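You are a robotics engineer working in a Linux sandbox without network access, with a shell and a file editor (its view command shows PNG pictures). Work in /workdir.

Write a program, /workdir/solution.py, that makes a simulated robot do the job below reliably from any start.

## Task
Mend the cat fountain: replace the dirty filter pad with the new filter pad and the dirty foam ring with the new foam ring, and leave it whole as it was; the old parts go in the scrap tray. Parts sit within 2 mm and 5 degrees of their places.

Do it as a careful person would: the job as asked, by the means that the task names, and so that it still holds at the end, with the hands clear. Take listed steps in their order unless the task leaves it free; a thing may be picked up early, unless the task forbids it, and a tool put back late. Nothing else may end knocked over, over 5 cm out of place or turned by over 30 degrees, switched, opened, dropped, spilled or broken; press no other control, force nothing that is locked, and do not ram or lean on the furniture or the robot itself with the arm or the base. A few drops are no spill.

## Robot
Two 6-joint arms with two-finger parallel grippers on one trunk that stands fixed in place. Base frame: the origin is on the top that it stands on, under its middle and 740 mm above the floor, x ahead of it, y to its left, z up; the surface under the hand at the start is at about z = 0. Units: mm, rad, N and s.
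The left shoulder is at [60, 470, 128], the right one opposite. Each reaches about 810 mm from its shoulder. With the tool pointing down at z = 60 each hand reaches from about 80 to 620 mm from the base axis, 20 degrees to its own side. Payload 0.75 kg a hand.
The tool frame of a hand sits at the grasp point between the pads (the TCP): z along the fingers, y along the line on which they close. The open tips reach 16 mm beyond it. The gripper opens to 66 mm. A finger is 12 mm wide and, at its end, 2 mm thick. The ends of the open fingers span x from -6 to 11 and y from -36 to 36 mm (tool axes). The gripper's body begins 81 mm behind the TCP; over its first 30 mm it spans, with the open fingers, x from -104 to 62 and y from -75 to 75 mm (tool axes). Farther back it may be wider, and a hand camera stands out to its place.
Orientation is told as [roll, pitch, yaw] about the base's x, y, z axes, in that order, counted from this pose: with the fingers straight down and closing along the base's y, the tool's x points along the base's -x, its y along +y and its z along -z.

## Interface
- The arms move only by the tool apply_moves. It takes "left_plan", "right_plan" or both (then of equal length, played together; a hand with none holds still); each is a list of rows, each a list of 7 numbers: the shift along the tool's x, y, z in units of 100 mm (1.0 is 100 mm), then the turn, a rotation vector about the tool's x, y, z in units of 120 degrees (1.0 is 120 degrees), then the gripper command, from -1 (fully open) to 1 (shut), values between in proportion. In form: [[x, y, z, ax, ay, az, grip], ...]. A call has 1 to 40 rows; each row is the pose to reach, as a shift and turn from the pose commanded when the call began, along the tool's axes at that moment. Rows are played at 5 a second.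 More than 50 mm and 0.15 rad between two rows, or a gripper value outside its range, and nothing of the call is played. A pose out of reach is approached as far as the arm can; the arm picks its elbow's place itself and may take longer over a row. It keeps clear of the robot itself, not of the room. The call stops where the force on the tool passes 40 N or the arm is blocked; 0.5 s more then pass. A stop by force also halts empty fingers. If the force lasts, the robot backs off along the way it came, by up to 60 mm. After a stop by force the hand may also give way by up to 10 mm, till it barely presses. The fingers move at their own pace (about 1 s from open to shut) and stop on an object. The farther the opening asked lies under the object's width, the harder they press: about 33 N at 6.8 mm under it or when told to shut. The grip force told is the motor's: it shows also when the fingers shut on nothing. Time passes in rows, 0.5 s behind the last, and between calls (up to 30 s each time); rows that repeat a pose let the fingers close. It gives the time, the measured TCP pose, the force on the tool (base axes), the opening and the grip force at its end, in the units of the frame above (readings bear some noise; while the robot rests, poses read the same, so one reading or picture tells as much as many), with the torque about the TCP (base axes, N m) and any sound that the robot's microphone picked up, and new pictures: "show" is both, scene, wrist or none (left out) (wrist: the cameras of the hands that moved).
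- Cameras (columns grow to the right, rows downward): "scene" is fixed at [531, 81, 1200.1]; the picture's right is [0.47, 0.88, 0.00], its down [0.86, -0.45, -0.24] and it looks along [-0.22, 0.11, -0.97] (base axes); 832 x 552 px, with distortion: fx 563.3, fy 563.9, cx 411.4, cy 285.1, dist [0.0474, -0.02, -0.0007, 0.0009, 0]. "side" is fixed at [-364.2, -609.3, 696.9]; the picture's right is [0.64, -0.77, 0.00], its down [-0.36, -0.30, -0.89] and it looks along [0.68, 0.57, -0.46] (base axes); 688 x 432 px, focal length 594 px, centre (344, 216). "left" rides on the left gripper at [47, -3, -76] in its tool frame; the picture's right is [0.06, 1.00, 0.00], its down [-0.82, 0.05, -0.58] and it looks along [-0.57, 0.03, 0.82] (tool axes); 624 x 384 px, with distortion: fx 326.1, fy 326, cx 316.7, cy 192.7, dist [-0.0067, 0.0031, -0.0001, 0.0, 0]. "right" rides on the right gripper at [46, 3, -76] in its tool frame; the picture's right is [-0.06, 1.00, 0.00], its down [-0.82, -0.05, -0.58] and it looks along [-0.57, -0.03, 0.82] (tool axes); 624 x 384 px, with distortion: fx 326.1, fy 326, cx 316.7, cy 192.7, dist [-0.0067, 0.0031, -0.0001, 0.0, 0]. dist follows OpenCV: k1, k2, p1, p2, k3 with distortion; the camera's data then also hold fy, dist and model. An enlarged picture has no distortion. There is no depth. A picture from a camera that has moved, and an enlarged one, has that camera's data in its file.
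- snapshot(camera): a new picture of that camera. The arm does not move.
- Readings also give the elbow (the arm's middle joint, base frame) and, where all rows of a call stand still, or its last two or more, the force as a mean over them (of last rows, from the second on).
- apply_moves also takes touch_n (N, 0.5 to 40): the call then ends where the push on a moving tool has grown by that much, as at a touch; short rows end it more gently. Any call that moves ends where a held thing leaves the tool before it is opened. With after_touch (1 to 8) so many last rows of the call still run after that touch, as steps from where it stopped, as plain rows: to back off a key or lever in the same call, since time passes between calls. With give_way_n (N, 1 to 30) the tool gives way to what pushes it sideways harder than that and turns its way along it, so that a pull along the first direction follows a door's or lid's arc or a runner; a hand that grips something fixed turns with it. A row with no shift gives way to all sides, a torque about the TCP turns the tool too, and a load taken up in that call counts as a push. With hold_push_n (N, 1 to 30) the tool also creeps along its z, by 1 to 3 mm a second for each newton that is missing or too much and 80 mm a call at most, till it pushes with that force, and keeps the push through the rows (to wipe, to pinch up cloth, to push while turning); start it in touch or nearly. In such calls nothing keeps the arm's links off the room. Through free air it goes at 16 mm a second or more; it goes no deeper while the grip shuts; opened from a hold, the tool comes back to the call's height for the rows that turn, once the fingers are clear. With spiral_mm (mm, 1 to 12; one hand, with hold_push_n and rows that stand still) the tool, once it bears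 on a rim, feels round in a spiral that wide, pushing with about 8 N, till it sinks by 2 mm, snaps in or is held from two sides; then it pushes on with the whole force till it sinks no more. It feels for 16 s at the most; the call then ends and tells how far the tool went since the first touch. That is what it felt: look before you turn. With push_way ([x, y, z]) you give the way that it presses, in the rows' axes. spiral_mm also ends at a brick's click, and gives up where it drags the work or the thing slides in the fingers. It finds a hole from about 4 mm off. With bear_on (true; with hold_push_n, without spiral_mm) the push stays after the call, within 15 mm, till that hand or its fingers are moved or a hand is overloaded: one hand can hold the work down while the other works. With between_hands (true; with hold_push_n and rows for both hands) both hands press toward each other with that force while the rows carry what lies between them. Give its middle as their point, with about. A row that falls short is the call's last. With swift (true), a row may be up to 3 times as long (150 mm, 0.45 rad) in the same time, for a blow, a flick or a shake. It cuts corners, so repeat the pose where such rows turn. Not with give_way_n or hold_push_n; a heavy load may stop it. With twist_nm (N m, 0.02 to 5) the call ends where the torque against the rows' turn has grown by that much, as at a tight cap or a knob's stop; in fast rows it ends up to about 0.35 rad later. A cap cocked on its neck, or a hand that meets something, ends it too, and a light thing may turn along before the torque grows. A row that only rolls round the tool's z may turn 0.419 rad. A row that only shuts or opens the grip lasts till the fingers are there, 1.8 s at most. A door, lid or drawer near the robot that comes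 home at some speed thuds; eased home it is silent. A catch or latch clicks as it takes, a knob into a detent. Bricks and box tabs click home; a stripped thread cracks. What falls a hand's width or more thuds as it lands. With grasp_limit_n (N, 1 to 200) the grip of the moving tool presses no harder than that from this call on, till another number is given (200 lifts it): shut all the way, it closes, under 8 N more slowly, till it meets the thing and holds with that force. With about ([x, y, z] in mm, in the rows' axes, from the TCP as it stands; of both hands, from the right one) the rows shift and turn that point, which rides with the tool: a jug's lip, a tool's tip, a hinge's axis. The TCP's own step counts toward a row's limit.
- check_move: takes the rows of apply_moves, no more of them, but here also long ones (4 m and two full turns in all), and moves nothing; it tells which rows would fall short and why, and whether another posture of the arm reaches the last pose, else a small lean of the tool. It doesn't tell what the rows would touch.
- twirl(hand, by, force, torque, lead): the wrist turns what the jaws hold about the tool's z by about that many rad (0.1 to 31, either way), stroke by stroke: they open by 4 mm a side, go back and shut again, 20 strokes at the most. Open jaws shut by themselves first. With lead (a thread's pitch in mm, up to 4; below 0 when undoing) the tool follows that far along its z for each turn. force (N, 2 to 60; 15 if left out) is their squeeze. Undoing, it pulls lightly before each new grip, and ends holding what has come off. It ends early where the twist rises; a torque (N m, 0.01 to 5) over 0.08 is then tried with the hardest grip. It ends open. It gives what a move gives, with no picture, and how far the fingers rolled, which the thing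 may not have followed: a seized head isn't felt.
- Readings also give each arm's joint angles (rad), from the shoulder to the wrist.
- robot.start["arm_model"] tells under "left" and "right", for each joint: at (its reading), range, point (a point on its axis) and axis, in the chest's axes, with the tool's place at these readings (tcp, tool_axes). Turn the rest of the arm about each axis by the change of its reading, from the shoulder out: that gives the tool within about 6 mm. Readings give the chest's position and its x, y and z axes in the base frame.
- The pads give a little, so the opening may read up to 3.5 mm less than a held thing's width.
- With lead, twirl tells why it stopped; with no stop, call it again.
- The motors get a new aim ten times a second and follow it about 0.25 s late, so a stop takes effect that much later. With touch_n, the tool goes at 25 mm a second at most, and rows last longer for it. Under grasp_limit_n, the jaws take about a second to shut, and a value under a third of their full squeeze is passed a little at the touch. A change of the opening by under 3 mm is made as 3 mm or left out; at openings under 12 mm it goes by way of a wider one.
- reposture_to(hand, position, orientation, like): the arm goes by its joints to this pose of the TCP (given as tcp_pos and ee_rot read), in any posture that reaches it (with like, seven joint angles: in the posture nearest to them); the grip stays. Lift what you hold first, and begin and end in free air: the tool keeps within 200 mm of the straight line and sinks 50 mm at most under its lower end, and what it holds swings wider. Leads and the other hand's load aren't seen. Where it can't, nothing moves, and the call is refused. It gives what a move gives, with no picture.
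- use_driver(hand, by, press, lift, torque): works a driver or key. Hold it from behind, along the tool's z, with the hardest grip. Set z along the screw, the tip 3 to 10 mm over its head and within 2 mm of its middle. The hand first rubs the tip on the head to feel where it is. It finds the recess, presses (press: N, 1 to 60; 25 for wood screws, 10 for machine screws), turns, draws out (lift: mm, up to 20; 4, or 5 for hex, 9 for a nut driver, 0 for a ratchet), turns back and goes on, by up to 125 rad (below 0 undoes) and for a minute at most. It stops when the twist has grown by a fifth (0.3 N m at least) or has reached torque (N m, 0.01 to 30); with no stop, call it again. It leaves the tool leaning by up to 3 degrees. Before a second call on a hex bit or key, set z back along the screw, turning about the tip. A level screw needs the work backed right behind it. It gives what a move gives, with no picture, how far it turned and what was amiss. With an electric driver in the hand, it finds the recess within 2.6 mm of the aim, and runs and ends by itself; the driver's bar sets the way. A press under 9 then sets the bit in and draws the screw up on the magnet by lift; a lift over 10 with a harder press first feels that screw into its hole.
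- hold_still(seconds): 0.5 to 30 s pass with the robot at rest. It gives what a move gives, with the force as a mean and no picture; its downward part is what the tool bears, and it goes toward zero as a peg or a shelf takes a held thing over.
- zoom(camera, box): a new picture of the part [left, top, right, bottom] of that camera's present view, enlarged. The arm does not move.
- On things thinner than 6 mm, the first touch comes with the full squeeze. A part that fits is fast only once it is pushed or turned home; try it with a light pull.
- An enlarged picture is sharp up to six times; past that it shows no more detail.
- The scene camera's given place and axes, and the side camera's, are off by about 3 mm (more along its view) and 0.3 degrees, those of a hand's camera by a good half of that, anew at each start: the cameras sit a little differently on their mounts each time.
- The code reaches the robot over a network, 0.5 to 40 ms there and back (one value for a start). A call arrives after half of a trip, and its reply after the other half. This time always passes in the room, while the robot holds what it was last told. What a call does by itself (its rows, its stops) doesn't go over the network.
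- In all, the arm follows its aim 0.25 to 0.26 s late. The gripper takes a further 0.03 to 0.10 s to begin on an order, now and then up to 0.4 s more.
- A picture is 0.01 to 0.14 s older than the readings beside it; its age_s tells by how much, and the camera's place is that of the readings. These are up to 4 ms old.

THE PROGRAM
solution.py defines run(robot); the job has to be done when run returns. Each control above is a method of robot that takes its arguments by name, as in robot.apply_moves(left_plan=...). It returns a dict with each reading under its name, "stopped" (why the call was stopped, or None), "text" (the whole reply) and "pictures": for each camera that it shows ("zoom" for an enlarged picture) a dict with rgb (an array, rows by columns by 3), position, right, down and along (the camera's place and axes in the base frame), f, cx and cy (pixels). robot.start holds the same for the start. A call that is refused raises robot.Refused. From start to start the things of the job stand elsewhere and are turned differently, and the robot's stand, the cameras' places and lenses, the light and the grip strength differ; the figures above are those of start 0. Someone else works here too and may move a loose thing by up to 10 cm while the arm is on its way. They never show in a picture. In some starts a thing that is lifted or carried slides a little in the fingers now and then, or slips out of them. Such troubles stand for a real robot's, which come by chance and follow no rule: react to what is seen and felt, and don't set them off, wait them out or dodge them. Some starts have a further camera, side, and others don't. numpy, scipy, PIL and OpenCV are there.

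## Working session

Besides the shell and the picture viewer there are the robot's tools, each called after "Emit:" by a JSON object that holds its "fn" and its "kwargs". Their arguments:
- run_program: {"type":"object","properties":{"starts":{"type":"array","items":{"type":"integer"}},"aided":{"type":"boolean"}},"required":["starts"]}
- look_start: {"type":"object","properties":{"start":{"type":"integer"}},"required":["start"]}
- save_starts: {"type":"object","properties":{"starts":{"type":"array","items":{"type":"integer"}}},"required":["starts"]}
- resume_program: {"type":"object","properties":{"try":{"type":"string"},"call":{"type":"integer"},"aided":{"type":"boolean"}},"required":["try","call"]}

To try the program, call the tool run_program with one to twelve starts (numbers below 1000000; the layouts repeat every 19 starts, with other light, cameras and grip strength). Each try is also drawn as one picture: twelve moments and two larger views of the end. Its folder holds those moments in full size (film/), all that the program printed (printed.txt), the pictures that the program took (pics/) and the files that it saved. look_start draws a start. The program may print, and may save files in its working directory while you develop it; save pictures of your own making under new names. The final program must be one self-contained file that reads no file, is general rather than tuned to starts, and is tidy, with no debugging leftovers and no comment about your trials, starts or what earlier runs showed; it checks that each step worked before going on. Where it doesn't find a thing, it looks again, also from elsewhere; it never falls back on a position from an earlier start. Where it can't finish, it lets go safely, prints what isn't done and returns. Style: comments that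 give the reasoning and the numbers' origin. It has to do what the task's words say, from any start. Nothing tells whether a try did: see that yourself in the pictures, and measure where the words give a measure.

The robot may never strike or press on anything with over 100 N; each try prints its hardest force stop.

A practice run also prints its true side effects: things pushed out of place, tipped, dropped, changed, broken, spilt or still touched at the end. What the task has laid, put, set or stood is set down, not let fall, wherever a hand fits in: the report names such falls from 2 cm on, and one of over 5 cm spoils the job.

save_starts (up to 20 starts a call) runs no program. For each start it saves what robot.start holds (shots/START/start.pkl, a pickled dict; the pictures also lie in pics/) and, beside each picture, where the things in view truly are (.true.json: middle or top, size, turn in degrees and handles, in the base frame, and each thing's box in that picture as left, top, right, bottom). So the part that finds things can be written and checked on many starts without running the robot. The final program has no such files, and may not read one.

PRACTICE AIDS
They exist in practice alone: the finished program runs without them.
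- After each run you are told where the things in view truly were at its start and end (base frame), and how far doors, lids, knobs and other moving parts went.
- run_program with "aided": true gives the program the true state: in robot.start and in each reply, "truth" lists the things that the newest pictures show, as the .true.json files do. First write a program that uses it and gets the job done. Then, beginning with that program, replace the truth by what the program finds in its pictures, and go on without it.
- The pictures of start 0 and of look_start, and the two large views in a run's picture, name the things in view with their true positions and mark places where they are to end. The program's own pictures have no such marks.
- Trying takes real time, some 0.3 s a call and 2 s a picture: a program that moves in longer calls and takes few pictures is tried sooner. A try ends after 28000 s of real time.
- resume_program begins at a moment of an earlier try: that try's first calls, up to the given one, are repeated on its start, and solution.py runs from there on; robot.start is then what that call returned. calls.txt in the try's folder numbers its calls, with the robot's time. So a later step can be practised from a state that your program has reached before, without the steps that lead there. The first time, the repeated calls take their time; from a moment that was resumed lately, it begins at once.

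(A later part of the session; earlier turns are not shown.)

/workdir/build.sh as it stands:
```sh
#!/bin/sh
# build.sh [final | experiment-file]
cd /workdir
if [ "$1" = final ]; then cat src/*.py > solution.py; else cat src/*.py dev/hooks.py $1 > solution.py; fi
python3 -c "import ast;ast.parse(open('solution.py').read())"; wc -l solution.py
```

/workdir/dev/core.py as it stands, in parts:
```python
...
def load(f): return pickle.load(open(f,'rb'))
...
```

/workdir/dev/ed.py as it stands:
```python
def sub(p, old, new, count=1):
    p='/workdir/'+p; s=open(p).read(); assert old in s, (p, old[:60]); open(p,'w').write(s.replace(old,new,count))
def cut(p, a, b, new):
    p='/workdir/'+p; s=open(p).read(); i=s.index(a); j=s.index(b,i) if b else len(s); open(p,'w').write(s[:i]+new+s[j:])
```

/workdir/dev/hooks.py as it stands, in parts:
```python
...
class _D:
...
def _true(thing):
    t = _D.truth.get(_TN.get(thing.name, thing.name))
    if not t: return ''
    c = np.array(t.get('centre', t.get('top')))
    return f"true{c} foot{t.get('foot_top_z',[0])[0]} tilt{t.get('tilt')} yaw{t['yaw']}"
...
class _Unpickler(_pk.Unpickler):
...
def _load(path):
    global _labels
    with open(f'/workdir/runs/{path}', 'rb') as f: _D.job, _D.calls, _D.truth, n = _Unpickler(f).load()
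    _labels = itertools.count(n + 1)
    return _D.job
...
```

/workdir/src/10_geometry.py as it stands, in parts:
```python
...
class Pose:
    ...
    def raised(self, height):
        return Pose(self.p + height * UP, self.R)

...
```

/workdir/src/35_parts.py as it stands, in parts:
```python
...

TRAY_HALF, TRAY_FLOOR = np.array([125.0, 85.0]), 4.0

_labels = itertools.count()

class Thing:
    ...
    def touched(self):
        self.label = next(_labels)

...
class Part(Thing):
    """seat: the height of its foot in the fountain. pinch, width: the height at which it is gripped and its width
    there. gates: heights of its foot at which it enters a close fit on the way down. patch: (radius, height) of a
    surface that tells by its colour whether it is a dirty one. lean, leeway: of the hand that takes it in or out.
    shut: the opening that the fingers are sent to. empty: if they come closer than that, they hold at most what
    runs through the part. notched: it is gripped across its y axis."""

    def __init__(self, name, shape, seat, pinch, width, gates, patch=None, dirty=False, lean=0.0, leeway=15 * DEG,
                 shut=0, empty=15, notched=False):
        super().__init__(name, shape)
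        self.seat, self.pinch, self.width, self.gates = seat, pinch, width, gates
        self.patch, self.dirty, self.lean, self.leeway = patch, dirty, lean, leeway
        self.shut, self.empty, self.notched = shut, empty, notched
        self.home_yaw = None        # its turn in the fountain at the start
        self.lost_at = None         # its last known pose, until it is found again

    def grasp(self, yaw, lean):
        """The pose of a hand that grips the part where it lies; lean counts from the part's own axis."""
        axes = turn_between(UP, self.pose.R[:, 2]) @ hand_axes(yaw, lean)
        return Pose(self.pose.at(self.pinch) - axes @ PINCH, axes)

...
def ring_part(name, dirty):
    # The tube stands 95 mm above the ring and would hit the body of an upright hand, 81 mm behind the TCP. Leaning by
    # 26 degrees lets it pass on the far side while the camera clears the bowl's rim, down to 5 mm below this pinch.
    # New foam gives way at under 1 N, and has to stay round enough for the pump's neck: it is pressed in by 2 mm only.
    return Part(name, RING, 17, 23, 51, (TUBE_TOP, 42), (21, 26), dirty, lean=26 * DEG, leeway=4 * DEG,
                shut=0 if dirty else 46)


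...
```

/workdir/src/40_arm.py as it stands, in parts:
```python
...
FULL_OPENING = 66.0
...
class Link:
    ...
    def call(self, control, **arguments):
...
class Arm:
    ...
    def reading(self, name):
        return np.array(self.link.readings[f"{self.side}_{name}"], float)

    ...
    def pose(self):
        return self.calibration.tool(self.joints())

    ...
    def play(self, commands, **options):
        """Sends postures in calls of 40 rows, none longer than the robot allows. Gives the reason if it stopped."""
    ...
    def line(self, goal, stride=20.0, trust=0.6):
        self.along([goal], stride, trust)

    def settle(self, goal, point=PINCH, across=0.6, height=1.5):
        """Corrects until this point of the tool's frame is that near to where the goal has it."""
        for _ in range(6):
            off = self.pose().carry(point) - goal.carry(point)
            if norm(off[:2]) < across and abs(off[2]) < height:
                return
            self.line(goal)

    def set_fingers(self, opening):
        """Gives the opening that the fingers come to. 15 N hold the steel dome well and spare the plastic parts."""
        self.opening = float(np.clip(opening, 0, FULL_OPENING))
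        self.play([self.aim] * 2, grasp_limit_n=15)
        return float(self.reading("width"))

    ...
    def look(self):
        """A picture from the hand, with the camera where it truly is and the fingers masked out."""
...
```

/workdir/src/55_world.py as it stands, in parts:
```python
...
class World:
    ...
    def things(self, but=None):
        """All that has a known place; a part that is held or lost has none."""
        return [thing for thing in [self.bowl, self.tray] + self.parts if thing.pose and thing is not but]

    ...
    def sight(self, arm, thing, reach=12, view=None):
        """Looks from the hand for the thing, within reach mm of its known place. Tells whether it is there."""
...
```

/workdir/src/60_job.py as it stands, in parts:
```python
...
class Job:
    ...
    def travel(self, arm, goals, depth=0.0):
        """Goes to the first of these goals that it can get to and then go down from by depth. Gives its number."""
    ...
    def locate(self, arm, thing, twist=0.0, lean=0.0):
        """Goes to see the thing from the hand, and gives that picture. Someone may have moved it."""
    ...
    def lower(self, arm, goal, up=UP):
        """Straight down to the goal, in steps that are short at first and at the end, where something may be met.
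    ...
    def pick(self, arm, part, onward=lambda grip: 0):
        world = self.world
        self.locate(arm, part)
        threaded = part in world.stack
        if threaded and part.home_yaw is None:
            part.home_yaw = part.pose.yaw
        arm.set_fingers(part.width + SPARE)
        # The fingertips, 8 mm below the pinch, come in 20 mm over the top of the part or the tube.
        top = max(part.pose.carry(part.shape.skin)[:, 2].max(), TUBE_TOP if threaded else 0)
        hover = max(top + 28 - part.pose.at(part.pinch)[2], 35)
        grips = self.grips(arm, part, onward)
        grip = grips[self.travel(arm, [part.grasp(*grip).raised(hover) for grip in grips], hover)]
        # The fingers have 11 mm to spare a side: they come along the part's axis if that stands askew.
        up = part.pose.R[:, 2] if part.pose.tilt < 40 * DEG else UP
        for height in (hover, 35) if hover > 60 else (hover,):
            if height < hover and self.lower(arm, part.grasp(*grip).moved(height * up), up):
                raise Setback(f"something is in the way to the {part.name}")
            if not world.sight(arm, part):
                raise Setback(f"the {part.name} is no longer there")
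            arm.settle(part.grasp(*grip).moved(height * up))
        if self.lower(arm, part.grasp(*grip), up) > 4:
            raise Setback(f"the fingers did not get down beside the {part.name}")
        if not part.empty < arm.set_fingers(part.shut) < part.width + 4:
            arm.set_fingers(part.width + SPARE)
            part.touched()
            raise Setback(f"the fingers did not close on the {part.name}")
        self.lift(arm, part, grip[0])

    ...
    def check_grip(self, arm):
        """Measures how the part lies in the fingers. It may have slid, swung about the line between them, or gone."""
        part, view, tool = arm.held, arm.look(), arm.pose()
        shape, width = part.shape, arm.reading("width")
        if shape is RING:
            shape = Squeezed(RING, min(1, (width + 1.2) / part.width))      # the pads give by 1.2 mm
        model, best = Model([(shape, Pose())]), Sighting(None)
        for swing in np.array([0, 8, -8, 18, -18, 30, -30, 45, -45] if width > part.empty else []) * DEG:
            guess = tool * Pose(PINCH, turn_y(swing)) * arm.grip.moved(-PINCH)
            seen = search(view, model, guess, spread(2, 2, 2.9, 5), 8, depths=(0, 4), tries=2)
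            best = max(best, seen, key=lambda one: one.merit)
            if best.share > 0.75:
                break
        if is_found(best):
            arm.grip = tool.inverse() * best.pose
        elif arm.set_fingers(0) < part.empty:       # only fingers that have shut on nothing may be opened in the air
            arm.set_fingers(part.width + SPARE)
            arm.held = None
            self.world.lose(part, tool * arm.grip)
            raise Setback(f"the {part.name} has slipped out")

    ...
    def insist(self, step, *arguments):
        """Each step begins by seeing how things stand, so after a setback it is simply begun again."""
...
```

```bash
cd /workdir && for d in runs/01[89]* runs/02[45]*; do awk -v d=$(basename $d) '/STOPPED/{s=1} /set_fingers \(46,\)/{printf "%s %s %s->%s %s stop=%d", d,$1,$5,$7,$8,s; p=1} /set_fingers/{s=0} p&&/= grip|!! check_grip/{ sub(/^ *[0-9]+ +[0-9.]+ +[0-9]+s */,""); print " ",substr($0,1,90); p=0}' $d/log.txt | sed -E 's/ +/ /g'; done | head -60; dev/lg 025_start15 418 422; dev/lg 025_start15 450 454;  dev/pic 025_start15 408 419 451
```

```text
024_start10 353 (46,)->44.5 gf2.0 stop=1 = grip pinch[ 0.07 0.05 -0.03] axis[-25.24 -0.48 -51.43] true[347. 194. 43.] foot30.0 t
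024_start11 377 (46,)->45.3 gf1.7 stop=1 = grip pinch[-0.43 0.14 2.19] axis[-24.45 -0.08 -51.82] true[414. 283. 43.] foot30.0 t
024_start12 355 (46,)->45.6 gf2.2 stop=1 = grip pinch[-0.98 0.08 1.82] axis[-24.45 -0.29 -51.82] true[298. 121. 42.] foot29.0 t
024_start13 348 (46,)->45.8 gf1.9 stop=1 = grip pinch[1.01 0.17 2.5 ] axis[-24.78 -0.02 -51.66] true[446. 178. 41.] foot28.0 tilt
025_start12 423 (46,)->45.4 gf2.1 stop=1 = grip pinch[-0.64 0.11 0.7 ] axis[-24.32 -0.09 -51.88] true[298. 119. 42.] foot28.0 t
025_start14 449 (46,)->45.3 gf1.2 stop=1 = grip pinch[-0.97 0.03 1. ] axis[-25. 0.03 -51.56] true[215. 257. 43.] foot29.0 t
025_start15 418 (46,)->40.9 gf1.8 stop=1 !! check_grip Setback the new foam ring has slipped out
025_start15 450 (46,)->46.4 gf0.2 stop=1 !! check_grip Setback the new foam ring has slipped out
025_start15 484 (46,)->46.5 gf0.0 stop=1 !! check_grip Setback the new foam ring has slipped out
025_start15 519 (46,)->46.7 gf0.8 stop=1 !! check_grip Setback the new foam ring has slipped out
025_start15 551 (46,)->46.5 gf1.5 stop=1 = grip pinch[-1.23 0.07 0.86] axis[-24.46 -0.16 -51.81] true[295. 303. 42.] foot28.0 t
025_start16 411 (46,)->46.0 gf0.2 stop=1 !! check_grip Setback the new foam ring has slipped out
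025_start16 449 (46,)->45.6 gf1.3 stop=1 = grip pinch[-1.38 0.06 -0.31] axis[-24.75 -0.12 -51.67] true[348. 348. 43.] foot29.0 t
025_start17 421 (46,)->46.2 gf2.1 stop=1 = grip pinch[-0.65 0.09 -0.05] axis[-25.26 0.14 -51.43] true[366. 323. 43.] foot30.0 t
025_start17 470 (46,)->40.8 gf1.7 stop=1 = grip pinch[-2.63 0.06 -1.26] axis[-24.8 -0. -51.65] true[362. 256. 43.] foot30.0 t
025_start18 441 (46,)->45.6 gf2.1 stop=1 = grip pinch[-1.07 0.02 -0.78] axis[-25.04 -0.18 -51.53] true[363. 80. 42.] foot28.0 t
418 STOPPED stopped in row 2 (left hand): the held thing left the tool; the commanded pose is now the measured one
418 set_fingers (46,) -> 40.9 gf1.8
418 lift left new foam ring -0.58
419 along <H[285.57 322.39 55.99] lean26.1 yaw-33> off[1.27 -1.82 2.69] [-0.32 -0.82 -0.29] F[1.5 -0.5 -10.2] w46.4
419 check_grip left
420 search v076 [<[293.51 307.28 31.07] tilt1.5 yaw-33.5> share0.28 n42] d [5.23 -12.49 3.36]
420 search v076 [<[288.31 311.18 31.16] tilt5.3 yaw-33.5> share0.26 n40] d [2.67 -10.33 3.26]
420 search v076 [<[295.75 305. 29.46] tilt8.5 yaw-33.4> share0.24 n38] d [4.84 -13.02 1.5]
420 search v076 [<[284.65 315.81 27.77] tilt16.2 yaw-34.0> share0.28 n43] d [2.24 -7.83 -0.97]
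420 search v076 [<[301.99 319.34 35.97] tilt19.1 yaw-33.6> share0.23 n38] d [7.88 3.45 7.07]
420 search v076 [<[270.87 320.32 26.36] tilt27.5 yaw-33.8> share0.23 n29] d [-7.91 -5.72 -4.27]
420 search v076 [<[298.57 307.6 37.38] tilt30.9 yaw-33.8> share0.24 n42] d [0.87 -5.89 6.51]
420 search v076 [<[274.53 332.41 31.57] tilt44.6 yaw-32.8> share0.31 n22] d [-0.28 3.77 -2.61]
420 search v076 [<[301.03 302.63 41.36] tilt46.7 yaw-34.2> share0.29 n40] d [-0.54 -8.27 6.83]
421 set_fingers (0,) -> 0.0 gf1.9
422 set_fingers (73.0,) -> 65.9 gf0.1
422 !! check_grip Setback the new foam ring has slipped out
422 !! lift Setback the new foam ring has slipped out
422 !! pick Setback the new foam ring has slipped out
422 !! fetch Setback the new foam ring has slipped out
422 !! install Setback the new foam ring has slipped out
450 STOPPED stopped in row 2 (left hand): the held thing left the tool; the commanded pose is now the measured one
450 set_fingers (46,) -> 46.4 gf0.2
450 lift left new foam ring -0.63
451 along <H[279.04 309.96 56.] lean26.0 yaw-36> off[1.79 -1. 3.58] [-0.23 -0.83 -0.35] F[2.2 -0.4 -9.3] w46.4
451 check_grip left
452 search v081 [<[287.45 302.27 31.99] tilt2.1 yaw-36.5> share0.31 n47] d [5.33 -5.98 3.39]
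452 search v081 [<[281.33 310.86 27.84] tilt8.3 yaw-36.5> share0.42 n62] d [1.76 0.75 -0.97]
452 search v081 [<[288.5 300.49 31.45] tilt8.3 yaw-36.5> share0.29 n47] d [3.83 -5.9 2.62]
452 search v081 [<[278.58 313.43 28.85] tilt16.2 yaw-36.3> share0.30 n44] d [2.13 1.04 -0.84]
452 search v081 [<[288.69 309.2 27.82] tilt20.6 yaw-36.2> share0.26 n47] d [0.91 5.1 -1.92]
452 search v081 [<[275.11 317.51 19.56] tilt32.2 yaw-36.3> share0.23 n37] d [2.17 2.57 -12.04]
452 search v081 [<[297.09 297.18 38.01] tilt32.7 yaw-36.5> share0.36 n64] d [5.83 -4.35 6.33]
452 search v081 [<[271.16 321.99 35.07] tilt44.1 yaw-36.0> share0.31 n23] d [2.05 4.28 -0.12]
452 search v081 [<[300.57 292.14 39.69] tilt46.7 yaw-37.4> share0.34 n49] d [5.55 -6.59 4.38]
453 set_fingers (0,) -> 0.4 gf0.0
454 set_fingers (73.0,) -> 65.9 gf0.1
454 !! check_grip Setback the new foam ring has slipped out
454 !! lift Setback the new foam ring has slipped out
454 !! pick Setback the new foam ring has slipped out
454 !! fetch Setback the new foam ring has slipped out
454 !! install Setback the new foam ring has slipped out
```

View /tmp/m.png

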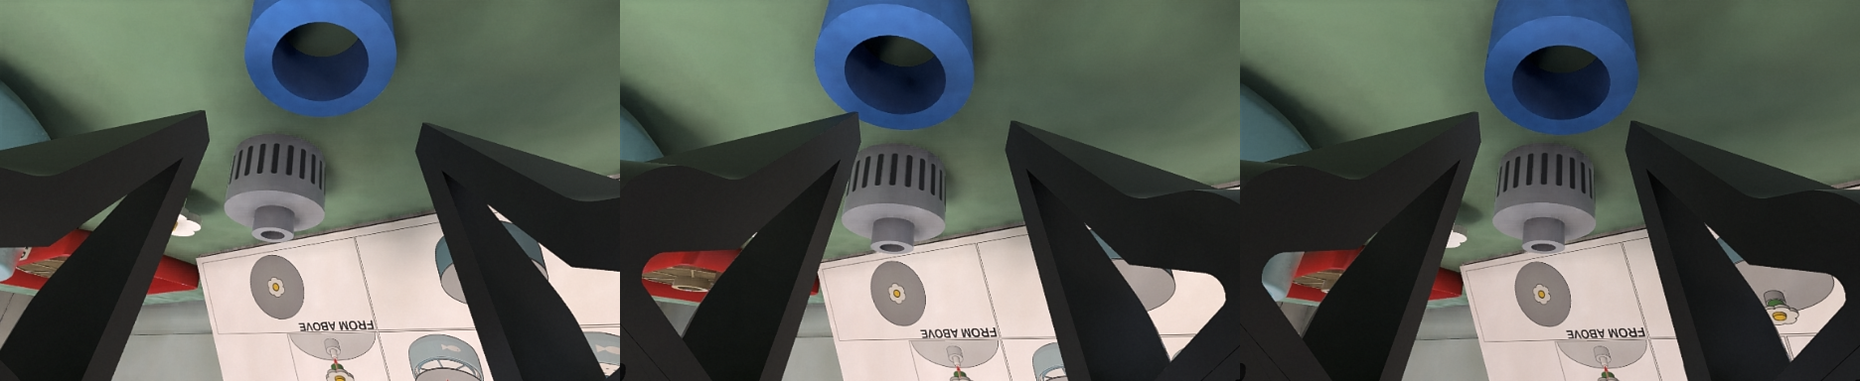

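```bash
cd /workdir && for d in runs/01[5789]* runs/02[0-3]*; do awk -v d=$(basename $d) '/STOPPED/{s=1} /set_fingers/{l=$1" "$5" "$7" "$8" stop="s; s=0} /lift left new foam/{printf "%s %s", d,l; p=1} p&&/= grip|!! check_grip/{ sub(/^ *[0-9]+ +[0-9.]+ +[0-9]+s */,""); print " ",substr($0,1,70); p=0}' $d/log.txt | sed -E 's/ +/ /g'; done | head -30; ls runs/025_start15/ck | sort -n | tr '\n' ' '; ls dev; sed -n 415,420p runs/025_start15/calls.txt | cut -c1-200
```

```text
018_start2 313 (48,) 48.7 gf0.9 stop=1 !! check_grip Setback the new foam ring has slipped out
018_start2 340 (48,) 49.0 gf1.6 stop=1 !! check_grip Setback the new foam ring has slipped out
018_start2 368 (48,) 48.7 gf1.1 stop=1 = grip pinch[-1.55 0.12 -0.79] axis[-24.74 0.31 -51.68] true[361. 3
018_start3 346 (48,) 47.3 gf1.0 stop=1 = grip pinch[-0.65 0.14 0.16] axis[-24.8 -0.1 -51.65] true[230. 3
018_start4 312 (48,) 48.1 gf1.2 stop=0 = grip pinch[-0.6 0.04 1.2 ] axis[-25.08 -0.2 -51.51] true[320. 2
018_start6 301 (48,) 47.0 gf0.4 stop=1 = grip pinch[-1.68 0.15 1.02] axis[-24.41 -0.04 -51.83] true[396. 3
018_start7 307 (48,) 47.0 gf1.8 stop=1 = grip pinch[-1.58 0.15 1.49] axis[-24.51 -0.01 -51.79] true[405. 4
018_start9 316 (48,) 47.5 gf1.2 stop=1 = grip pinch[0.75 0.05 0.5 ] axis[-25.05 -0.28 -51.53] true[203. 245.
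019_start2 329 (48,) 46.8 gf0.4 stop=1 = grip pinch[-0.42 0.04 -0.72] axis[-25.14 -0.39 -51.49] true[360. 3
019_start4 313 (48,) 48.1 gf0.8 stop=0 = grip pinch[-1.65 0.04 -0.33] axis[-24.82 -0.09 -51.64] true[320. 2
021_start2 325 (45,) 40.3 gf1.4 stop=1 = grip pinch[-1.94 0.05 -1.38] axis[-24.83 -0.09 -51.64] true[361. 3
022_start2 327 (45,) 45.6 gf1.8 stop=1 = grip pinch[-1.53 0.07 -1.82] axis[-24.84 -0.27 -51.63] true[360. 3
023_start2 328 (45,) 41.2 gf1.3 stop=1 = grip pinch[-1.35 0.07 -1.24] axis[-24.82 0.16 -51.64] true[360. 3
0.pkl 61.pkl 83.pkl 100.pkl 121.pkl 138.pkl 174.pkl 231.pkl 247.pkl 280.pkl 297.pkl 326.pkl 343.pkl 380.pkl 396.pkl 553.pkl 589.pkl 609.pkl 648.pkl 669.pkl 700.pkl 720.pkl 752.pkl 771.pkl 807.pkl 827.pkl 853.pkl 859.pkl 862.pkl bundle.py
centre.py
core.py
e1.py
e2.py
e3.py
e4.py
e5.py
ed.py
ev
exp1.py
hand.py
hooks.py
kin.py
lg
lib.py
mont.py
mov.py
old
pic
shapes0.py
sightings009.pkl
vis.py
415 558.5 s apply_moves
416 559.8 s apply_moves
417 560.9 s apply_moves
418 562.2 s apply_moves
419 564.1 s apply_moves
420 564.1 s snapshot
```

```bash
cd /workdir && cat > dev/e6.py <<'E'
def experiment(robot):
    job=_load('025_start15/ck/396.pkl'); w=job.world; arm=job.left; part=w.new_ring
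    def fingers(o,rows=2,limit=15):
        arm.opening=o; st=arm.play([arm.aim]*rows,grasp_limit_n=limit); print('  to',o,'limit',limit,'->',arm.reading('width'),arm.reading('gripper_force'),'STOP' if st else '')
    def trial(steps):
        job.locate(arm,part); arm.set_fingers(66)
        grips=job.grips(arm,part,lambda g:0); grip=grips[job.travel(arm,[part.grasp(*g).raised(35) for g in grips],35)]
        w.sight(arm,part); arm.settle(part.grasp(*grip).raised(35)); job.lower(arm,part.grasp(*grip))
        for s in steps: fingers(*s)
        p=arm.pose(); arm.line(p.raised(8),stride=4,trust=0); job.link.call('hold_still',seconds=2); v=arm.look()
        print(' lifted',_true(part),arm.reading('width'),arm.reading('gripper_force'))
        arm.line(p.raised(-2),stride=4,trust=0); arm.set_fingers(66); arm.line(p.raised(45)); part.touched()
    trial([(56,),(52,),(49,),(46,),(46,5)])
    trial([(54,),(51,),(48,),(45,),(45,5)])
    trial([(44,),(44,5)])
    trial([(52,),(44,),(44,5)])
    trial([(0,2,1),(0,5,1)])
    trial([(0,2,2),(0,5,2)])
    trial([(54,2,3),(0,2,3),(0,5,3)])
    trial([(46,2,2),(46,5,2)])
    trial([(46,2,200),(46,5,200)])
E
./build.sh dev/e6.py
```

```text
2002 solution.py
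```

Emit:
{"fn": "resume_program", "kwargs": {"try": "025_start15", "call": 396, "aided": true}}

```text
start 15: the program ran to its end; ended at 795 s after 202 calls; force stops 0; side effects: cf sponge is still touched; picture: runs/026_start15/film.png
truly, at the start (base frame, mm): cat fountain bowl middle [204.0, 108.0, 69.0], turned -132.0 degrees; foam ring middle [283.0, 321.0, 13.0], turned 37.0 degrees; filter pad middle [266.0, 460.0, 11.0], turned -15.0 degrees; steel dome middle [204.0, 108.0, 98.0], turned -132.0 degrees; flower spout middle [204.0, 108.0, 139.0], turned -132.0 degrees; scrap tray top [440.0, -120.0, 4.0], turned -90.0 degrees; leaflet middle [568.0, 251.0, 133.0], turned -89.0 degrees
truly, at the end (base frame, mm): cat fountain bowl middle [204.0, 108.0, 69.0], turned -132.0 degrees; foam ring middle [296.0, 315.0, 13.0], turned 42.0 degrees; pump cage middle [356.0, 249.0, 25.0], turned -101.0 degrees; filter holder middle [417.0, 585.0, 17.0], turned -47.0 degrees; filter pad middle [266.0, 460.0, 11.0], turned -15.0 degrees; steel dome middle [21.0, 213.0, 24.0], turned -165.0 degrees; flower spout middle [352.0, 149.0, 17.0], turned -97.0 degrees; dirty filter pad middle [439.0, -161.0, 15.0], turned 177.0 degrees; dirty foam ring middle [440.0, -49.0, 17.0], turned -118.0 degrees; scrap tray top [440.0, -120.0, 4.0], turned -90.0 degrees; leaflet middle [568.0, 251.0, 133.0], turned -89.0 degrees
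  to 56 limit 15 -> 55.7 0.1 
  to 52 limit 15 -> 51.7 0.0 
  to 49 limit 15 -> 47.7 1.2 
  to 46 limit 15 -> 45.2 1.7 STOP
  to 46 limit 15 -> 45.2 1.2 
 lifted true[287. 319.  27.] foot13.0 tilt1 yaw38.0 45.2 1.5
  to 54 limit 15 -> 54.0 0.0 
  to 51 limit 15 -> 50.9 0.1 
  to 48 limit 15 -> 46.9 0.7 STOP
  to 45 limit 15 -> 44.6 0.9 STOP
  to 45 limit 15 -> 44.6 1.7 
 lifted true[289. 319.  24.] foot11.0 tilt1 yaw41.0 44.5 1.4
  to 44 limit 15 -> 42.4 2.3 STOP
  to 44 limit 15 -> 38.8 9.6 
 lifted true[291. 319.  13.] foot0.0 tilt0 yaw42.0 44.3 1.5
  to 52 limit 15 -> 52.1 0.1 
  to 44 limit 15 -> 44.6 1.9 STOP
  to 44 limit 15 -> 44.3 1.3 
 lifted true[294. 317.  22.] foot9.0 tilt0 yaw42.0 44.3 1.6
  to 0 limit 1 -> 48.6 0.9 
  to 0 limit 1 -> 48.6 0.1 
 lifted true[293. 316.  19.] foot6.0 tilt0 yaw42.0 48.8 1.3
  to 0 limit 2 -> 47.5 1.7 
  to 0 limit 2 -> 47.7 1.5 
 lifted true[295. 314.  21.] foot8.0 tilt0 yaw42.0 45.8 1.1
  to 54 limit 3 -> 52.8 0.1 
  to 0 limit 3 -> 44.3 1.1 
  to 0 limit 3 -> 44.1 1.3 
 lifted true[296. 315.  22.] foot9.0 tilt0 yaw42.0 44.1 1.3
  to 46 limit 2 -> 46.9 1.7 
  to 46 limit 2 -> 46.7 1.2 STOP
 arm was stopped: stopped in row 3 (left hand): the held thing left the tool; the commanded pose is now the measured one
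calls 598 time 795 cpu 4
```

```bash
cd /workdir && cat > /tmp/e.py <<'E'
exec(open('/workdir/dev/ed.py').read())
sub('src/40_arm.py','''    def set_fingers(self, opening):
        """Gives the opening that the fingers come to. 15 N hold the steel dome well and spare the plastic parts."""
        self.opening = float(np.clip(opening, 0, FULL_OPENING))
        self.play([self.aim] * 2, grasp_limit_n=15)
''','''    def set_fingers(self, opening, force=FIRM):
        """Gives the opening that the fingers come to."""
        self.opening = float(np.clip(opening, 0, FULL_OPENING))
        self.play([self.aim] * 2, grasp_limit_n=force)
''')
sub('src/35_parts.py','''    shut: the opening that the fingers are sent to. empty:''','''    force: of the grip, in N. empty:''')
sub('src/35_parts.py','''shut=0, empty=15, notched=False):''','''force=FIRM, empty=15, notched=False):''')
sub('src/35_parts.py','''self.shut, self.empty, self.notched = shut, empty, notched''','''self.force, self.empty, self.notched = force, empty, notched''')
sub('src/35_parts.py','''    # New foam gives way at under 1 N, and has to stay round enough for the pump's neck: it is pressed in by 2 mm only.
''','''    # Foam gives by about 2.5 mm a newton, and the new ring has to stay round enough to go over the pump's neck.
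''')
sub('src/35_parts.py','''shut=0 if dirty else 46)''','''force=FIRM if dirty else 2.5)''')
sub('src/35_parts.py','''TRAY_HALF, TRAY_FLOOR = np.array([125.0, 85.0]), 4.0
''','''TRAY_HALF, TRAY_FLOOR = np.array([125.0, 85.0]), 4.0
FIRM = 15.0             # N: a grip that holds the steel dome well and spares the plastic parts
''')
sub('src/60_job.py','arm.set_fingers(part.shut)','arm.set_fingers(0, part.force)')
sub('src/60_job.py','''        elif arm.set_fingers(0) < part.empty:       # only fingers that have shut on nothing may be opened in the air''','''        elif arm.set_fingers(0, part.force) < part.empty:       # only fingers that shut on nothing open in the air''')
sub('dev/hooks.py','''        _D.job, _D.calls, _D.truth, n = _Unpickler(f).load()''','''        _D.job, _D.calls, _D.truth, n = _Unpickler(f).load()''') if 0 else None
E
python3 /tmp/e.py; cat > dev/e6.py <<'E'
def experiment(robot):
    job=_load('025_start15/ck/396.pkl'); w=job.world; arm=job.left; part=w.new_ring
    for t in w.things()+w.parts: t.blends_in=False; t.force=15
    for force in (2.5,2,3,2.5):
        part.force=force
        job.insist(job.install,part); print(force,_true(part),_true(w.bowl))
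        job.insist(job.park,part)
E
./build.sh dev/e6.py
```

```text
1989 solution.py
```

Emit:
{"fn": "resume_program", "kwargs": {"try": "025_start15", "call": 396, "aided": true}}

```text
start 15: the program ran to its end; ended at 1245 s after 561 calls; force stops 0; side effects: none; picture: runs/027_start15/film.png
truly, at the start (base frame, mm): cat fountain bowl middle [204.0, 108.0, 69.0], turned -132.0 degrees; foam ring middle [283.0, 321.0, 13.0], turned 37.0 degrees; filter pad middle [266.0, 460.0, 11.0], turned -15.0 degrees; steel dome middle [204.0, 108.0, 98.0], turned -132.0 degrees; flower spout middle [204.0, 108.0, 139.0], turned -132.0 degrees; scrap tray top [440.0, -120.0, 4.0], turned -90.0 degrees; leaflet middle [568.0, 251.0, 133.0], turned -89.0 degrees
truly, at the end (base frame, mm): cat fountain bowl middle [204.0, 108.0, 69.0], turned -132.0 degrees; foam ring middle [243.0, 258.0, 13.0], turned 20.0 degrees; pump cage middle [356.0, 249.0, 25.0], turned -101.0 degrees; filter holder middle [417.0, 585.0, 17.0], turned -47.0 degrees; filter pad middle [266.0, 460.0, 11.0], turned -15.0 degrees; steel dome middle [21.0, 213.0, 24.0], turned -165.0 degrees; flower spout middle [352.0, 149.0, 17.0], turned -97.0 degrees; dirty filter pad middle [439.0, -161.0, 15.0], turned 177.0 degrees; dirty foam ring middle [440.0, -49.0, 17.0], turned -118.0 degrees; scrap tray top [440.0, -120.0, 4.0], turned -90.0 degrees; leaflet middle [568.0, 251.0, 133.0], turned -89.0 degrees; scrap tray middle [440.0, -120.0, 15.0], turned -90.0 degrees
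2.5 true[204. 107.  30.] foot17.0 tilt0 yaw4.0 true[204. 108.  69.] foot0.0 tilt0 yaw-132.0
2 true[204. 107.  30.] foot17.0 tilt0 yaw7.0 true[204. 108.  69.] foot0.0 tilt0 yaw-132.0
3 true[203. 108.  30.] foot17.0 tilt0 yaw7.0 true[204. 108.  69.] foot0.0 tilt0 yaw-132.0
2.5 true[205. 107.  30.] foot17.0 tilt0 yaw7.0 true[204. 108.  69.] foot0.0 tilt0 yaw-132.0
calls 957 time 1245 cpu 22
```

```bash
cd /workdir && dev/ev 027 30; dev/lg 027_start15 396 560 'SYNC|search|add|sight|locate|rest|True' | grep -E 'set_fingers|lower|grip|along|GAUGE' | sed -E 's/<H[^>]*>//' | cut -c1-130 | head -70
```

```text
== 027_start15 calls 957 time 1245 cpu 22
724 TRUTH foam ring [203. 108. 30.] 7.0 -> [205. 108. 30.] 7.0 tilt 0
840 STOPPED stopped in row 10 (left hand): the held thing left the tool
840 !! along Setback the left arm was stopped: stopped in row 10 (left hand): the held thing left the tool
845 !! check_grip Setback the new foam ring has slipped out
878 !! pick Setback the new foam ring is no longer there
904 !! pick Setback the new foam ring is no longer there
399 along  off[-0.01 -0.48 4.55] [-1.05 -0.48 -0.09] F[5.5 -9.4 1.8] w65.9
403 along  off[1.08 -0.11 3.55] [-0.28 -1.13 -0.19] F[7.4 -5.3 0.] w65.9
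405 set_fingers (73.0,) -> 65.9 gf0.0
408 along  off[0.45 -1.22 1.74] [-0.34 -0.08 0.01] F[0.1 0.4 5.5] w65.9
410 along  off[0.56 -0.05 1.21] [-0.05 -0.27 0.] F[0.6 1.1 6.2] w65.9
410 lower left  [0. 0. 1.]
411 along  off[-0.23 0.18 0.98] [0.07 -0.14 -0.39] F[-0.7 -0.3 6.3] w65.9
412 along  off[0.13 0.05 0.4] [0.08 -0.08 -0.18] F[1.2 1.5 6.3] w65.9
413 along  off[-0.19 0.34 0.01] [0.08 -0.08 -0.19] F[0.6 2. 6.5] w65.9
414 along  off[-0.55 -0.52 0.83] [0.06 -0.07 -0.21] F[0.3 1.5 6.2] w65.9
415 along  off[-0.05 1.26 0.46] [0.11 -0.02 -0.32] F[-0.3 -1.2 6.5] w65.9
416 along  off[0.29 0.4 -0.1] [0.09 -0.01 -0.28] F[-0.2 0.8 6.6] w65.9
417 along  off[0.57 0.09 0.22] [0.02 -0.11 -0.29] F[0.9 1.2 6.4] w65.9
418 set_fingers (0, 2.5) -> 45.0 gf6.3
419 along  off[0.22 0.38 0.11] [0. -0.07 0.16] F[1.3 -3. -8.5] w44.3
419 check_grip left
420 = grip pinch[-1. 0.05 -0.87] axis[-24.93 0.15 -51.59] true[283. 321. 38.] foot25.0 tilt0 yaw38.0
423 along  off[-0.19 -0.04 -2.27] [0.23 0.03 0.07] F[0.9 -0.8 5.] w44.3
424 check_grip left
425 = grip pinch[-1.05 0.07 -0.75] axis[-24.95 0.17 -51.58] true[204. 108. 161.] foot148.0 tilt0 yaw4.0
425 lower left 
426 along  off[-0.26 -0.51 0.22] [0.12 -0.1 -0.18] F[-1.1 -0.9 5.6] w44.3
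427 along  off[-0.25 -0.41 0.56] [0.18 -0.08 -0.18] F[-1.3 -0.9 4.1] w44.3
427 lower left 
428 along  off[0.14 -0.38 -1.19] [0.18 -0.08 -0.19] F[-1.4 -0.8 4.9] w44.3
429 along  off[0.53 0.43 0.42] [0.12 -0.1 0.09] F[0.7 -0.3 5.2] w44.3
430 along  off[0.23 0.47 -1.07] [-0.05 -0.12 -0.23] F[0.4 0. 4.6] w44.3
431 along  off[0.01 -0.23 -0.48] [0.17 -0.08 -0.21] F[1. 1. 3.7] w44.3
432 along  off[0.18 0.61 0.05] [0.01 -0.13 0.05] F[0.9 0.1 4.4] w44.3
433 along  off[0.53 -0.15 0.47] [0. -0.12 0.14] F[0.3 -0.3 5.] w44.3
434 along  off[0.69 -0.29 0.1] [-0. -0.11 0.11] F[-0.4 -0.3 4.7] w44.3
435 along  off[-0.17 -0.22 0.14] [-0.16 -0.16 -0.2] F[1.2 -0.6 5.6] w44.3
436 along  off[-0.24 -0.35 0.21] [0.03 0.43 0.14] F[-1. -0.6 5.5] w44.3
437 along  off[-0.55 -0.05 -0.07] [-0.02 -0.07 -0.13] F[0.6 -1.1 4.6] w44.3
438 along  off[-0.5 0.1 -0.87] [-0.19 0.36 0.23] F[-2.3 0.8 4.2] w44.3
439 along  off[0.48 0.27 -0.68] [0.05 0.06 -0.] F[-2.3 8.2 -1.3] w44.3
439 lower left 
440 along  off[0.35 0.29 0.33] [-0.16 -0.02 -0.01] F[1.1 -0.1 4.4] w44.3
441 along  off[0.34 0.3 -1.08] [0.05 0.08 0.09] F[1.1 0.2 4.8] w49.4
442 along  off[-0.85 -0.12 0.16] [-0.14 -0.09 0.18] F[0.9 -0.1 5.3] w49.8
443 along  off[-0.45 -0.39 -0.04] [-0.08 -0.07 0.01] F[0.2 -0.7 5.9] w49.8
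444 along  off[-0.25 -0.16 -0.53] [0.08 -0. -0.12] F[-2.7 1.6 2.7] w49.8
445 along  off[0.17 -0.73 1.48] [-0.06 0.05 -0.16] F[-1.4 0.7 6.6] w49.8
446 along  off[0.24 -0.75 1.71] [-0.03 -0.04 -0.12] F[0.5 -0.9 7.1] w49.8
446 check_grip left
447 = grip pinch[-1.05 0.04 -1.29] axis[-25.05 0.1 -51.53] true[204. 107. 30.] foot17.0 tilt0 yaw4.0
448 set_fingers (73.0,) -> 65.7 gf0.1
449 along  off[0.56 1.57 -2.78] [0.41 0.37 0.26] F[2.1 -1.9 -6.5] w65.7
452 along  off[-0.61 -0.33 -0.21] [-0.11 0.06 -0.08] F[-1.7 6. -1.8] w65.7
456 along  off[-1.12 -1.01 -0.08] [0.13 0.23 0.04] F[-5.3 8.3 -4.] w65.7
457 GAUGE ['[<[205.67 108.7 17.95] tilt2.1 yaw-67.6> share0.98 n166]', '[<[206.73 107.84 16.52] tilt0.6 yaw-67.6> share0.94 n157]'
460 along  off[1.67 -0.19 -0.51] [0.26 0.16 -0.26] F[4.6 -10.4 1.8] w65.7
462 set_fingers (73.0,) -> 65.7 gf0.0
465 along  off[-1.73 0.01 0.69] [0.08 0.21 0.05] F[6.4 -8.3 1.1] w65.7
467 along  off[0.12 0.51 -0.82] [-0.04 0.06 -0.07] F[-0.6 -0.1 2.8] w65.7
467 lower left  [0. 0. 1.]
468 along  off[0.11 0.43 1.21] [-0.15 0.02 -0.02] F[1.3 0.5 4.5] w65.7
469 along  off[0.29 -0.36 1.43] [-0.26 -0.02 -0.03] F[1.1 0.5 4.5] w65.7
470 along  off[0.29 -0.14 0.42] [-0.15 0.03 -0.04] F[0.8 0.2 5.3] w65.7
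471 along  off[0.27 -0.41 0.54] [-0.26 -0.01 -0.05] F[0.7 -0.8 5.9] w65.7
472 along  off[-0.22 -0.42 0.05] [0.18 -0.37 -0.07] F[0.3 1.6 1.9] w65.7
473 along  off[0.02 0.28 0.65] [0.04 0.01 -0.1] F[-0.9 -0.4 5.1] w65.7
474 along  off[0.19 -0.05 0.58] [-0.04 0.05 -0.15] F[1. -0.1 5.7] w65.7
475 along  off[-0.06 -0.19 0.61] [-0.04 0.06 -0.18] F[0.8 0.2 5.3] w65.7
476 along  off[0. 0.08 -0.06] [-0.05 0.07 -0.2] F[0.9 -1.3 5.4] w65.7
477 along  off[-0.3 -0.36 0.08] [-0.04 -0.29 -0.06] F[1.5 0.2 5.6] w65.7
478 along  off[-1.01 1.04 -0.85] [0.21 -0.3 -0.18] F[-0.1 -2. 3.] w65.7
480 along  off[-0.12 0.35 -0.67] [0.21 0.18 -0.21] F[-4.8 8.5 -0.4] w65.7
480 lower left  [0. 0. 1.]
481 along  off[-0.07 0. 0.77] [0.02 -0.47 -0.15] F[1.2 -1.1 5.6] w65.7
```

```bash
cd /workdir && dev/lg 027_start15 834 935 'SYNC|along|rest' | cut -c1-170 | head -90
```

```text
838 = 0.00
839 set_fingers (0, 2.5) -> 49.2 gf2.7
839 lift left new foam ring -1.18
840 STOPPED stopped in row 10 (left hand): the held thing left the tool; the commanded pose is now the measured one
840 !! lift Setback the left arm was stopped: stopped in row 10 (left hand): the held thing left the tool; the commanded pose is now the measured one
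840 !! pick Setback the left arm was stopped: stopped in row 10 (left hand): the held thing left the tool; the commanded pose is now the measured one
840 !! fetch Setback the left arm was stopped: stopped in row 10 (left hand): the held thing left the tool; the commanded pose is now the measured one
840 !! park Setback the left arm was stopped: stopped in row 10 (left hand): the held thing left the tool; the commanded pose is now the measured one
842 recover
842 check_grip left
843 search v061 [<[217.54 106.23 85.68] tilt0.2 yaw-67.4> share0.49 n66] d [9.09 -2.57 2.4]
843 search v061 [<[213.42 117.82 79.74] tilt10.0 yaw-67.5> share0.47 n67] d [6.14 6.21 -3.66]
843 search v061 [<[218.06 104.54 84.81] tilt10.1 yaw-67.5> share0.42 n67] d [8.45 -1.45 1.22]
843 search v061 [<[214.43 115.28 90.09] tilt16.0 yaw-67.6> share0.47 n63] d [8.59 0.22 5.95]
843 search v061 [<[219.31 100.77 90.5] tilt19.1 yaw-67.6> share0.48 n76] d [8.29 -1.82 5.93]
843 search v061 [<[213.6 117.54 85.36] tilt30.7 yaw-67.9> share0.43 n58] d [9.37 -1.43 -0.51]
843 search v061 [<[222.19 92.53 87.57] tilt29.7 yaw-67.9> share0.43 n72] d [9.59 -6.26 1.02]
843 search v061 [<[204.08 116.57 91.46] tilt46.2 yaw-66.0> share0.41 n66] d [1.63 -6.69 2.26]
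843 search v061 [<[220.76 89.03 92.89] tilt44.2 yaw-67.6> share0.38 n55] d [6.47 -5.67 2.72]
844 set_fingers (0, 2.5) -> 12.0 gf3.6
845 set_fingers (73.0,) -> 65.9 gf0.0
845 !! check_grip Setback the new foam ring has slipped out
845 !! recover Setback the new foam ring has slipped out
847 recover
847 rise left
847 rise right
847 trace new foam ring
851 trace v062 new foam ring (0) 130
851 search v062 [<[205.22 113.62 25.25] tilt1.6 yaw-0.0> share0.97 n167] d [-1.28 3.72 8.25]
851 search v062 [<[206.45 110.62 18.1] tilt1.8 yaw-0.1> share0.95 n162] d [-3.79 6.5 18.1]
851 search v062 [<[204.5 115.71 30.33] tilt1.3 yaw-0.0> share0.99 n170] d [0.2 -2.11 -6.67]
851 search v062 [<[203.55 127.15 63.88] tilt4.8 yaw-0.0> share0.51 n96] d [-0.28 0.03 6.88]
851 search v062 [<[202.7 127.03 66.72] tilt8.4 yaw0.0> share0.46 n89] d [12.56 -3.85 -8.57]
851 search v062 [<[202.65 99.9 41.78] tilt5.5 yaw1.3> share0.42 n73] d [13.68 2.53 0.08]
851 search v062 [<[190.81 163.38 134.25] tilt6.1 yaw0.8> share0.41 n83] d [1.14 14.08 -3.75]
851 search v062 [<[185.51 82.24 70.79] tilt5.7 yaw0.1> share0.42 n71] d [1.8 2.81 -4.5]
851 search v062 [<[183.82 139.95 93.54] tilt8.2 yaw-1.2> share0.46 n93] d [-18.42 6.79 -3.46]
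851 search v062 [<[146.1 117.61 -7.36] tilt2.8 yaw-0.0> share0.58 n60] d [7.2 14.93 -7.36]
851 search v062 [<[218.56 135.72 125.47] tilt3.9 yaw-1.3> share0.41 n83] d [-3.77 -8.09 -4.81]
851 search v062 [<[179.95 121.77 129.7] tilt0.9 yaw0.0> share0.44 n88] d [-1.14 2.93 2.7]
851 = True <[204.5 115.71 30.33] tilt1.3 yaw-67.4> true[204. 108. 30.] foot17.0 tilt0 yaw13.0
851 locate left new foam ring
855 sight left new foam ring 20 v063
855 search v063 [<[206.93 109.7 0.78] tilt0.1 yaw17.8> share0.85 n571] d [-0.17 1.11 0.78]
855 add True [<[207.12 108.99 -0.09] tilt0.1 yaw17.8> share0.85 n424] label71 cost120 n66 place[207.02 108.99]
855 search v063 [<[204.47 115.38 30.29] tilt1.1 yaw-67.4> share0.95 n162] d [0.06 -0.73 -0.04]
855 = True <[204.47 115.38 30.29] tilt1.1 yaw-67.4> true[204. 108. 30.] foot17.0 tilt0 yaw13.0
855 park new foam ring
855 fetch left new foam ring
855 take_over left new foam ring
855 pick left new foam ring .
855 locate left new foam ring
859 sight left new foam ring 20 v064
859 search v064 [<[207.2 109.52 1.19] tilt0.2 yaw17.8> share0.85 n567] d [0.19 0.53 1.19]
859 add True [<[207.38 108.82 0.26] tilt0.1 yaw17.8> share0.83 n416] label71 cost123 n67 place[207.18 108.81]
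859 search v064 [<[205.17 114.38 28.4] tilt1.3 yaw-67.4> share0.95 n162] d [0.54 -0.82 -1.89]
859 = True <[205.17 114.38 28.4] tilt1.3 yaw-67.4> true[204. 108. 30.] foot17.0 tilt0 yaw13.0
860 set_fingers (73.0,) -> 65.9 gf0.1
863 sight left new foam ring
864 search v065 [<[206.65 109.19 0.91] tilt0.2 yaw17.8> share0.77 n226] d [-0.53 0.38 0.91]
864 add True [<[207.3 108.99 0.] tilt0.1 yaw17.8> share0.75 n217] label71 cost123 n68 place[207.21 108.83]
864 = True <[205.2 114.4 28.4] tilt1.3 yaw-67.4> true[204. 108. 30.] foot17.0 tilt0 yaw13.0
867 lower left <H[205.11 114.08 94.7] lean24.7 yaw-68> [0.01 -0.02 1.]
877 = 0.00
877 sight left new foam ring
878 search v066 [<[206.93 109.41 0.14] tilt0.0 yaw17.8> share0.81 n329] d [-0.28 0.58 0.14]
878 add True [<[207.11 108.81 0.02] tilt0.3 yaw17.8> share0.75 n215] label71 cost125 n69 place[207.17 108.85]
878 search v066 [<[206.92 115.98 24.4] tilt4.5 yaw-67.5> share0.44 n52] d [1.76 1.56 -4.]
878 = False <[205.16 114.42 28.4] tilt1.3 yaw-67.4> true[204. 108. 30.] foot17.0 tilt0 yaw13.0
878 !! pick Setback the new foam ring is no longer there
878 !! fetch Setback the new foam ring is no longer there
878 !! park Setback the new foam ring is no longer there
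880 recover
880 rise left
880 rise right
880 park new foam ring
880 fetch left new foam ring
880 take_over left new foam ring
880 pick left new foam ring .
880 locate left new foam ring
884 sight left new foam ring 20 v067
884 search v067 [<[206.9 109.4 1.41] tilt0.2 yaw17.8> share0.86 n572] d [-0.27 0.56 1.41]
884 add True [<[207.07 108.73 0.45] tilt0.1 yaw17.8> share0.83 n412] label71 cost126 n70 place[207.15 108.78]
884 search v067 [<[205.03 114.16 28.4] tilt1.0 yaw-67.4> share0.95 n163] d [-0.12 -0.19 0.]
884 = True <[205.03 114.16 28.4] tilt1.0 yaw-67.4> true[204. 108. 30.] foot17.0 tilt0 yaw13.0
885 set_fingers (73.0,) -> 65.9 gf0.1
888 sight left new foam ring
889 search v068 [<[207.3 108.87 -0.1] tilt0.1 yaw17.8> share0.76 n221] d [0.15 0.1 -0.1]
889 add True [<[207.34 108.8 -0.16] tilt0.1 yaw17.8> share0.76 n218] label71 cost127 n71 place[207.17 108.78]
889 = True <[205.05 114.16 28.4] tilt1.0 yaw-67.4> true[204. 108. 30.] foot17.0 tilt0 yaw13.0
```

```bash
cd /workdir && for r in 024_start11 025_start14 025_start16; do echo == $r; n=$(grep -E 'STOPPED' runs/$r/log.txt | grep -v 'row 2 ' | head -1 | awk '{print $1}'); dev/lg $r $((n-6)) $((n+14)) 'SYNC|search|rest|!! (fetch|pick|install|park|put_down|thread|recover)' | cut -c1-170 | head -24; done
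```

```text
== 024_start11
559 along <H[418.17 637.59 49.] lean0.0 yaw25> off[-0.57 -0.06 -0.11] [-0.17 0.03 0.05] F[-1.8 0.1 4.3] w49.7
559 = 0.00
560 set_fingers (0,) -> 25.8 gf12.6
560 lift left steel dome 0.44
561 along <H[418.32 637.67 73.57] lean0.2 yaw25> off[-2.1 -0.06 -6.59] [-0.37 0.84 0.29] F[-0.5 -0.4 -9.2] w25.8
561 check_grip left
562 = grip pinch[0.33 0.08 -0.57] axis[0.18 0.01 -57.3] true[414. 629. 42.] foot17.0 tilt1 yaw2.0
562 thread steel dome
565 STOPPED stopped in row 7 (left hand): the held thing left the tool; the commanded pose is now the measured one
565 !! along Setback the left arm was stopped: stopped in row 7 (left hand): the held thing left the tool; the commanded pose is now the measured one
567 recover
567 check_grip left
569 set_fingers (50.0,) -> 49.9 gf0.0
569 !! check_grip Setback the steel dome has slipped out
569 rise left
569 rise right
569 trace steel dome
572 along <H[364.29 556.6 216.37] lean0.0 yaw15> off[0.7 0.82 -0.31] [-0.14 -0.05 0.16] F[10.4 1.2 2.2] w49.9
573 trace v113 steel dome (0) 130
573 = True <[425.24 623.76 -0.86] tilt0.1 yaw8.4> true[425. 616. 24.] foot0.0 tilt0 yaw0.0
573 locate left steel dome
576 along <H[380.66 608.58 148.27] lean0.0 yaw23> off[-0.07 -0.23 0.62] [0.25 -0.1 -0.34] F[1.4 1.2 4.6] w49.9
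577 sight left steel dome 20 v114
577 add True [<[425.16 622.97 -0.45] tilt0.1 yaw1.7> share0.95 n210] label64 cost112 n53 place[424.98 622.97]
== 025_start14
262 along <H[181.83 91.09 117.65] lean0.0 yaw-72> off[0.41 0.55 0.12] [0.1 -0.19 0.] F[0.7 -2.9 5.6] w49.3
263 along <H[181.83 91.09 111.65] lean0.0 yaw-72> off[0.55 0.51 1.01] [0.1 -0.18 -0.03] F[0.4 -2.8 5.9] w49.3
264 along <H[181.83 91.09 102.65] lean0.0 yaw-72> off[0.84 0.03 0.38] [0.1 -0.17 0.04] F[0.8 0.2 4.6] w49.3
265 along <H[181.83 91.09 98.] lean0.0 yaw-72> off[0.3 -0.01 0.12] [0.09 -0.16 0.12] F[1. -1.3 5.] w49.3
266 along <H[181.83 91.09 96.] lean0.0 yaw-72> off[-0.12 0.57 0.31] [0.09 -0.16 0.11] F[0. -0.9 5.1] w49.3
266 = 0.00
267 set_fingers (0,) -> 25.1 gf13.1
267 lift left filter holder -1.26
268 STOPPED stopped in row 8 (left hand): the held thing left the tool; the commanded pose is now the measured one
268 !! along Setback the left arm was stopped: stopped in row 8 (left hand): the held thing left the tool; the commanded pose is now the measured one
268 !! lift Setback the left arm was stopped: stopped in row 8 (left hand): the held thing left the tool; the commanded pose is now the measured one
270 recover
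270 check_grip left
272 set_fingers (0,) -> 11.5 gf12.6
273 set_fingers (49.0,) -> 48.7 gf0.1
273 !! check_grip Setback the filter holder has slipped out
275 recover
275 rise left
275 rise right
275 trace filter holder
278 along <H[160.9 162.83 219.62] lean0.0 yaw-72> off[0.17 -0.05 1.63] [-0.48 0.01 0.28] F[3.6 -10.9 3.3] w48.7
279 trace v056 filter holder (0) 130
279 = True <[180.3 93.97 63.96] tilt0.2 yaw-4.1> true[184. 96. 81.] foot64.0 tilt0 yaw-94.0
279 locate left filter holder
== 025_start16
576 along <H[-0.43 197.33 59.26] lean0.0 yaw-103> off[0.43 0.2 -0.19] [-0.02 -0.04 0.11] F[-1.6 -0.8 5.2] w49.4
577 along <H[-0.43 197.33 53.26] lean0.0 yaw-103> off[0.29 0.11 0.02] [0.27 -0.07 -0.16] F[0.5 0.3 4.3] w49.4
578 along <H[-0.43 197.33 44.26] lean0.0 yaw-103> off[0.28 -0.39 -0.36] [-0.03 -0.07 -0.12] F[0.8 -1.5 5.4] w49.4
579 along <H[-0.43 197.33 34.] lean0.0 yaw-103> off[0.19 -0.18 0.31] [-0.02 -0.06 -0.2] F[1.1 -2.1 4.9] w49.4
580 along <H[-0.43 197.33 32.] lean0.0 yaw-103> off[-0.09 -0.38 0.31] [-0.13 -0.02 -0.21] F[1. -0.9 5.7] w49.4
580 = 0.00
581 set_fingers (0,) -> 25.5 gf12.8
581 lift left filter holder -1.79
582 STOPPED stopped in row 7 (left hand): the held thing left the tool; the commanded pose is now the measured one
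582 !! along Setback the left arm was stopped: stopped in row 7 (left hand): the held thing left the tool; the commanded pose is now the measured one
582 !! lift Setback the left arm was stopped: stopped in row 7 (left hand): the held thing left the tool; the commanded pose is now the measured one
584 recover
584 check_grip left
586 set_fingers (0,) -> 0.0 gf3.1
587 set_fingers (49.0,) -> 48.6 gf0.0
587 !! check_grip Setback the filter holder has slipped out
589 recover
589 rise left
590 along <H[-0.43 198.27 76.12] lean0.2 yaw-102> off[-0.4 -1.03 2.59] [-0.52 0.04 0.06] F[-0.5 0.3 -7.] w48.6
590 rise right
590 trace filter holder
593 along <H[17.76 270.31 216.83] lean0.0 yaw-103> off[0.49 0.66 -0.47] [0.04 -0.01 -0.32] F[-0.2 -1. -5.7] w48.6
594 trace v098 filter holder (0) 130
594 = True <[0.6 201.86 0.57] tilt0.3 yaw-13.6> true[4. 200. 17.] foot0.0 tilt0 yaw-164.0
```

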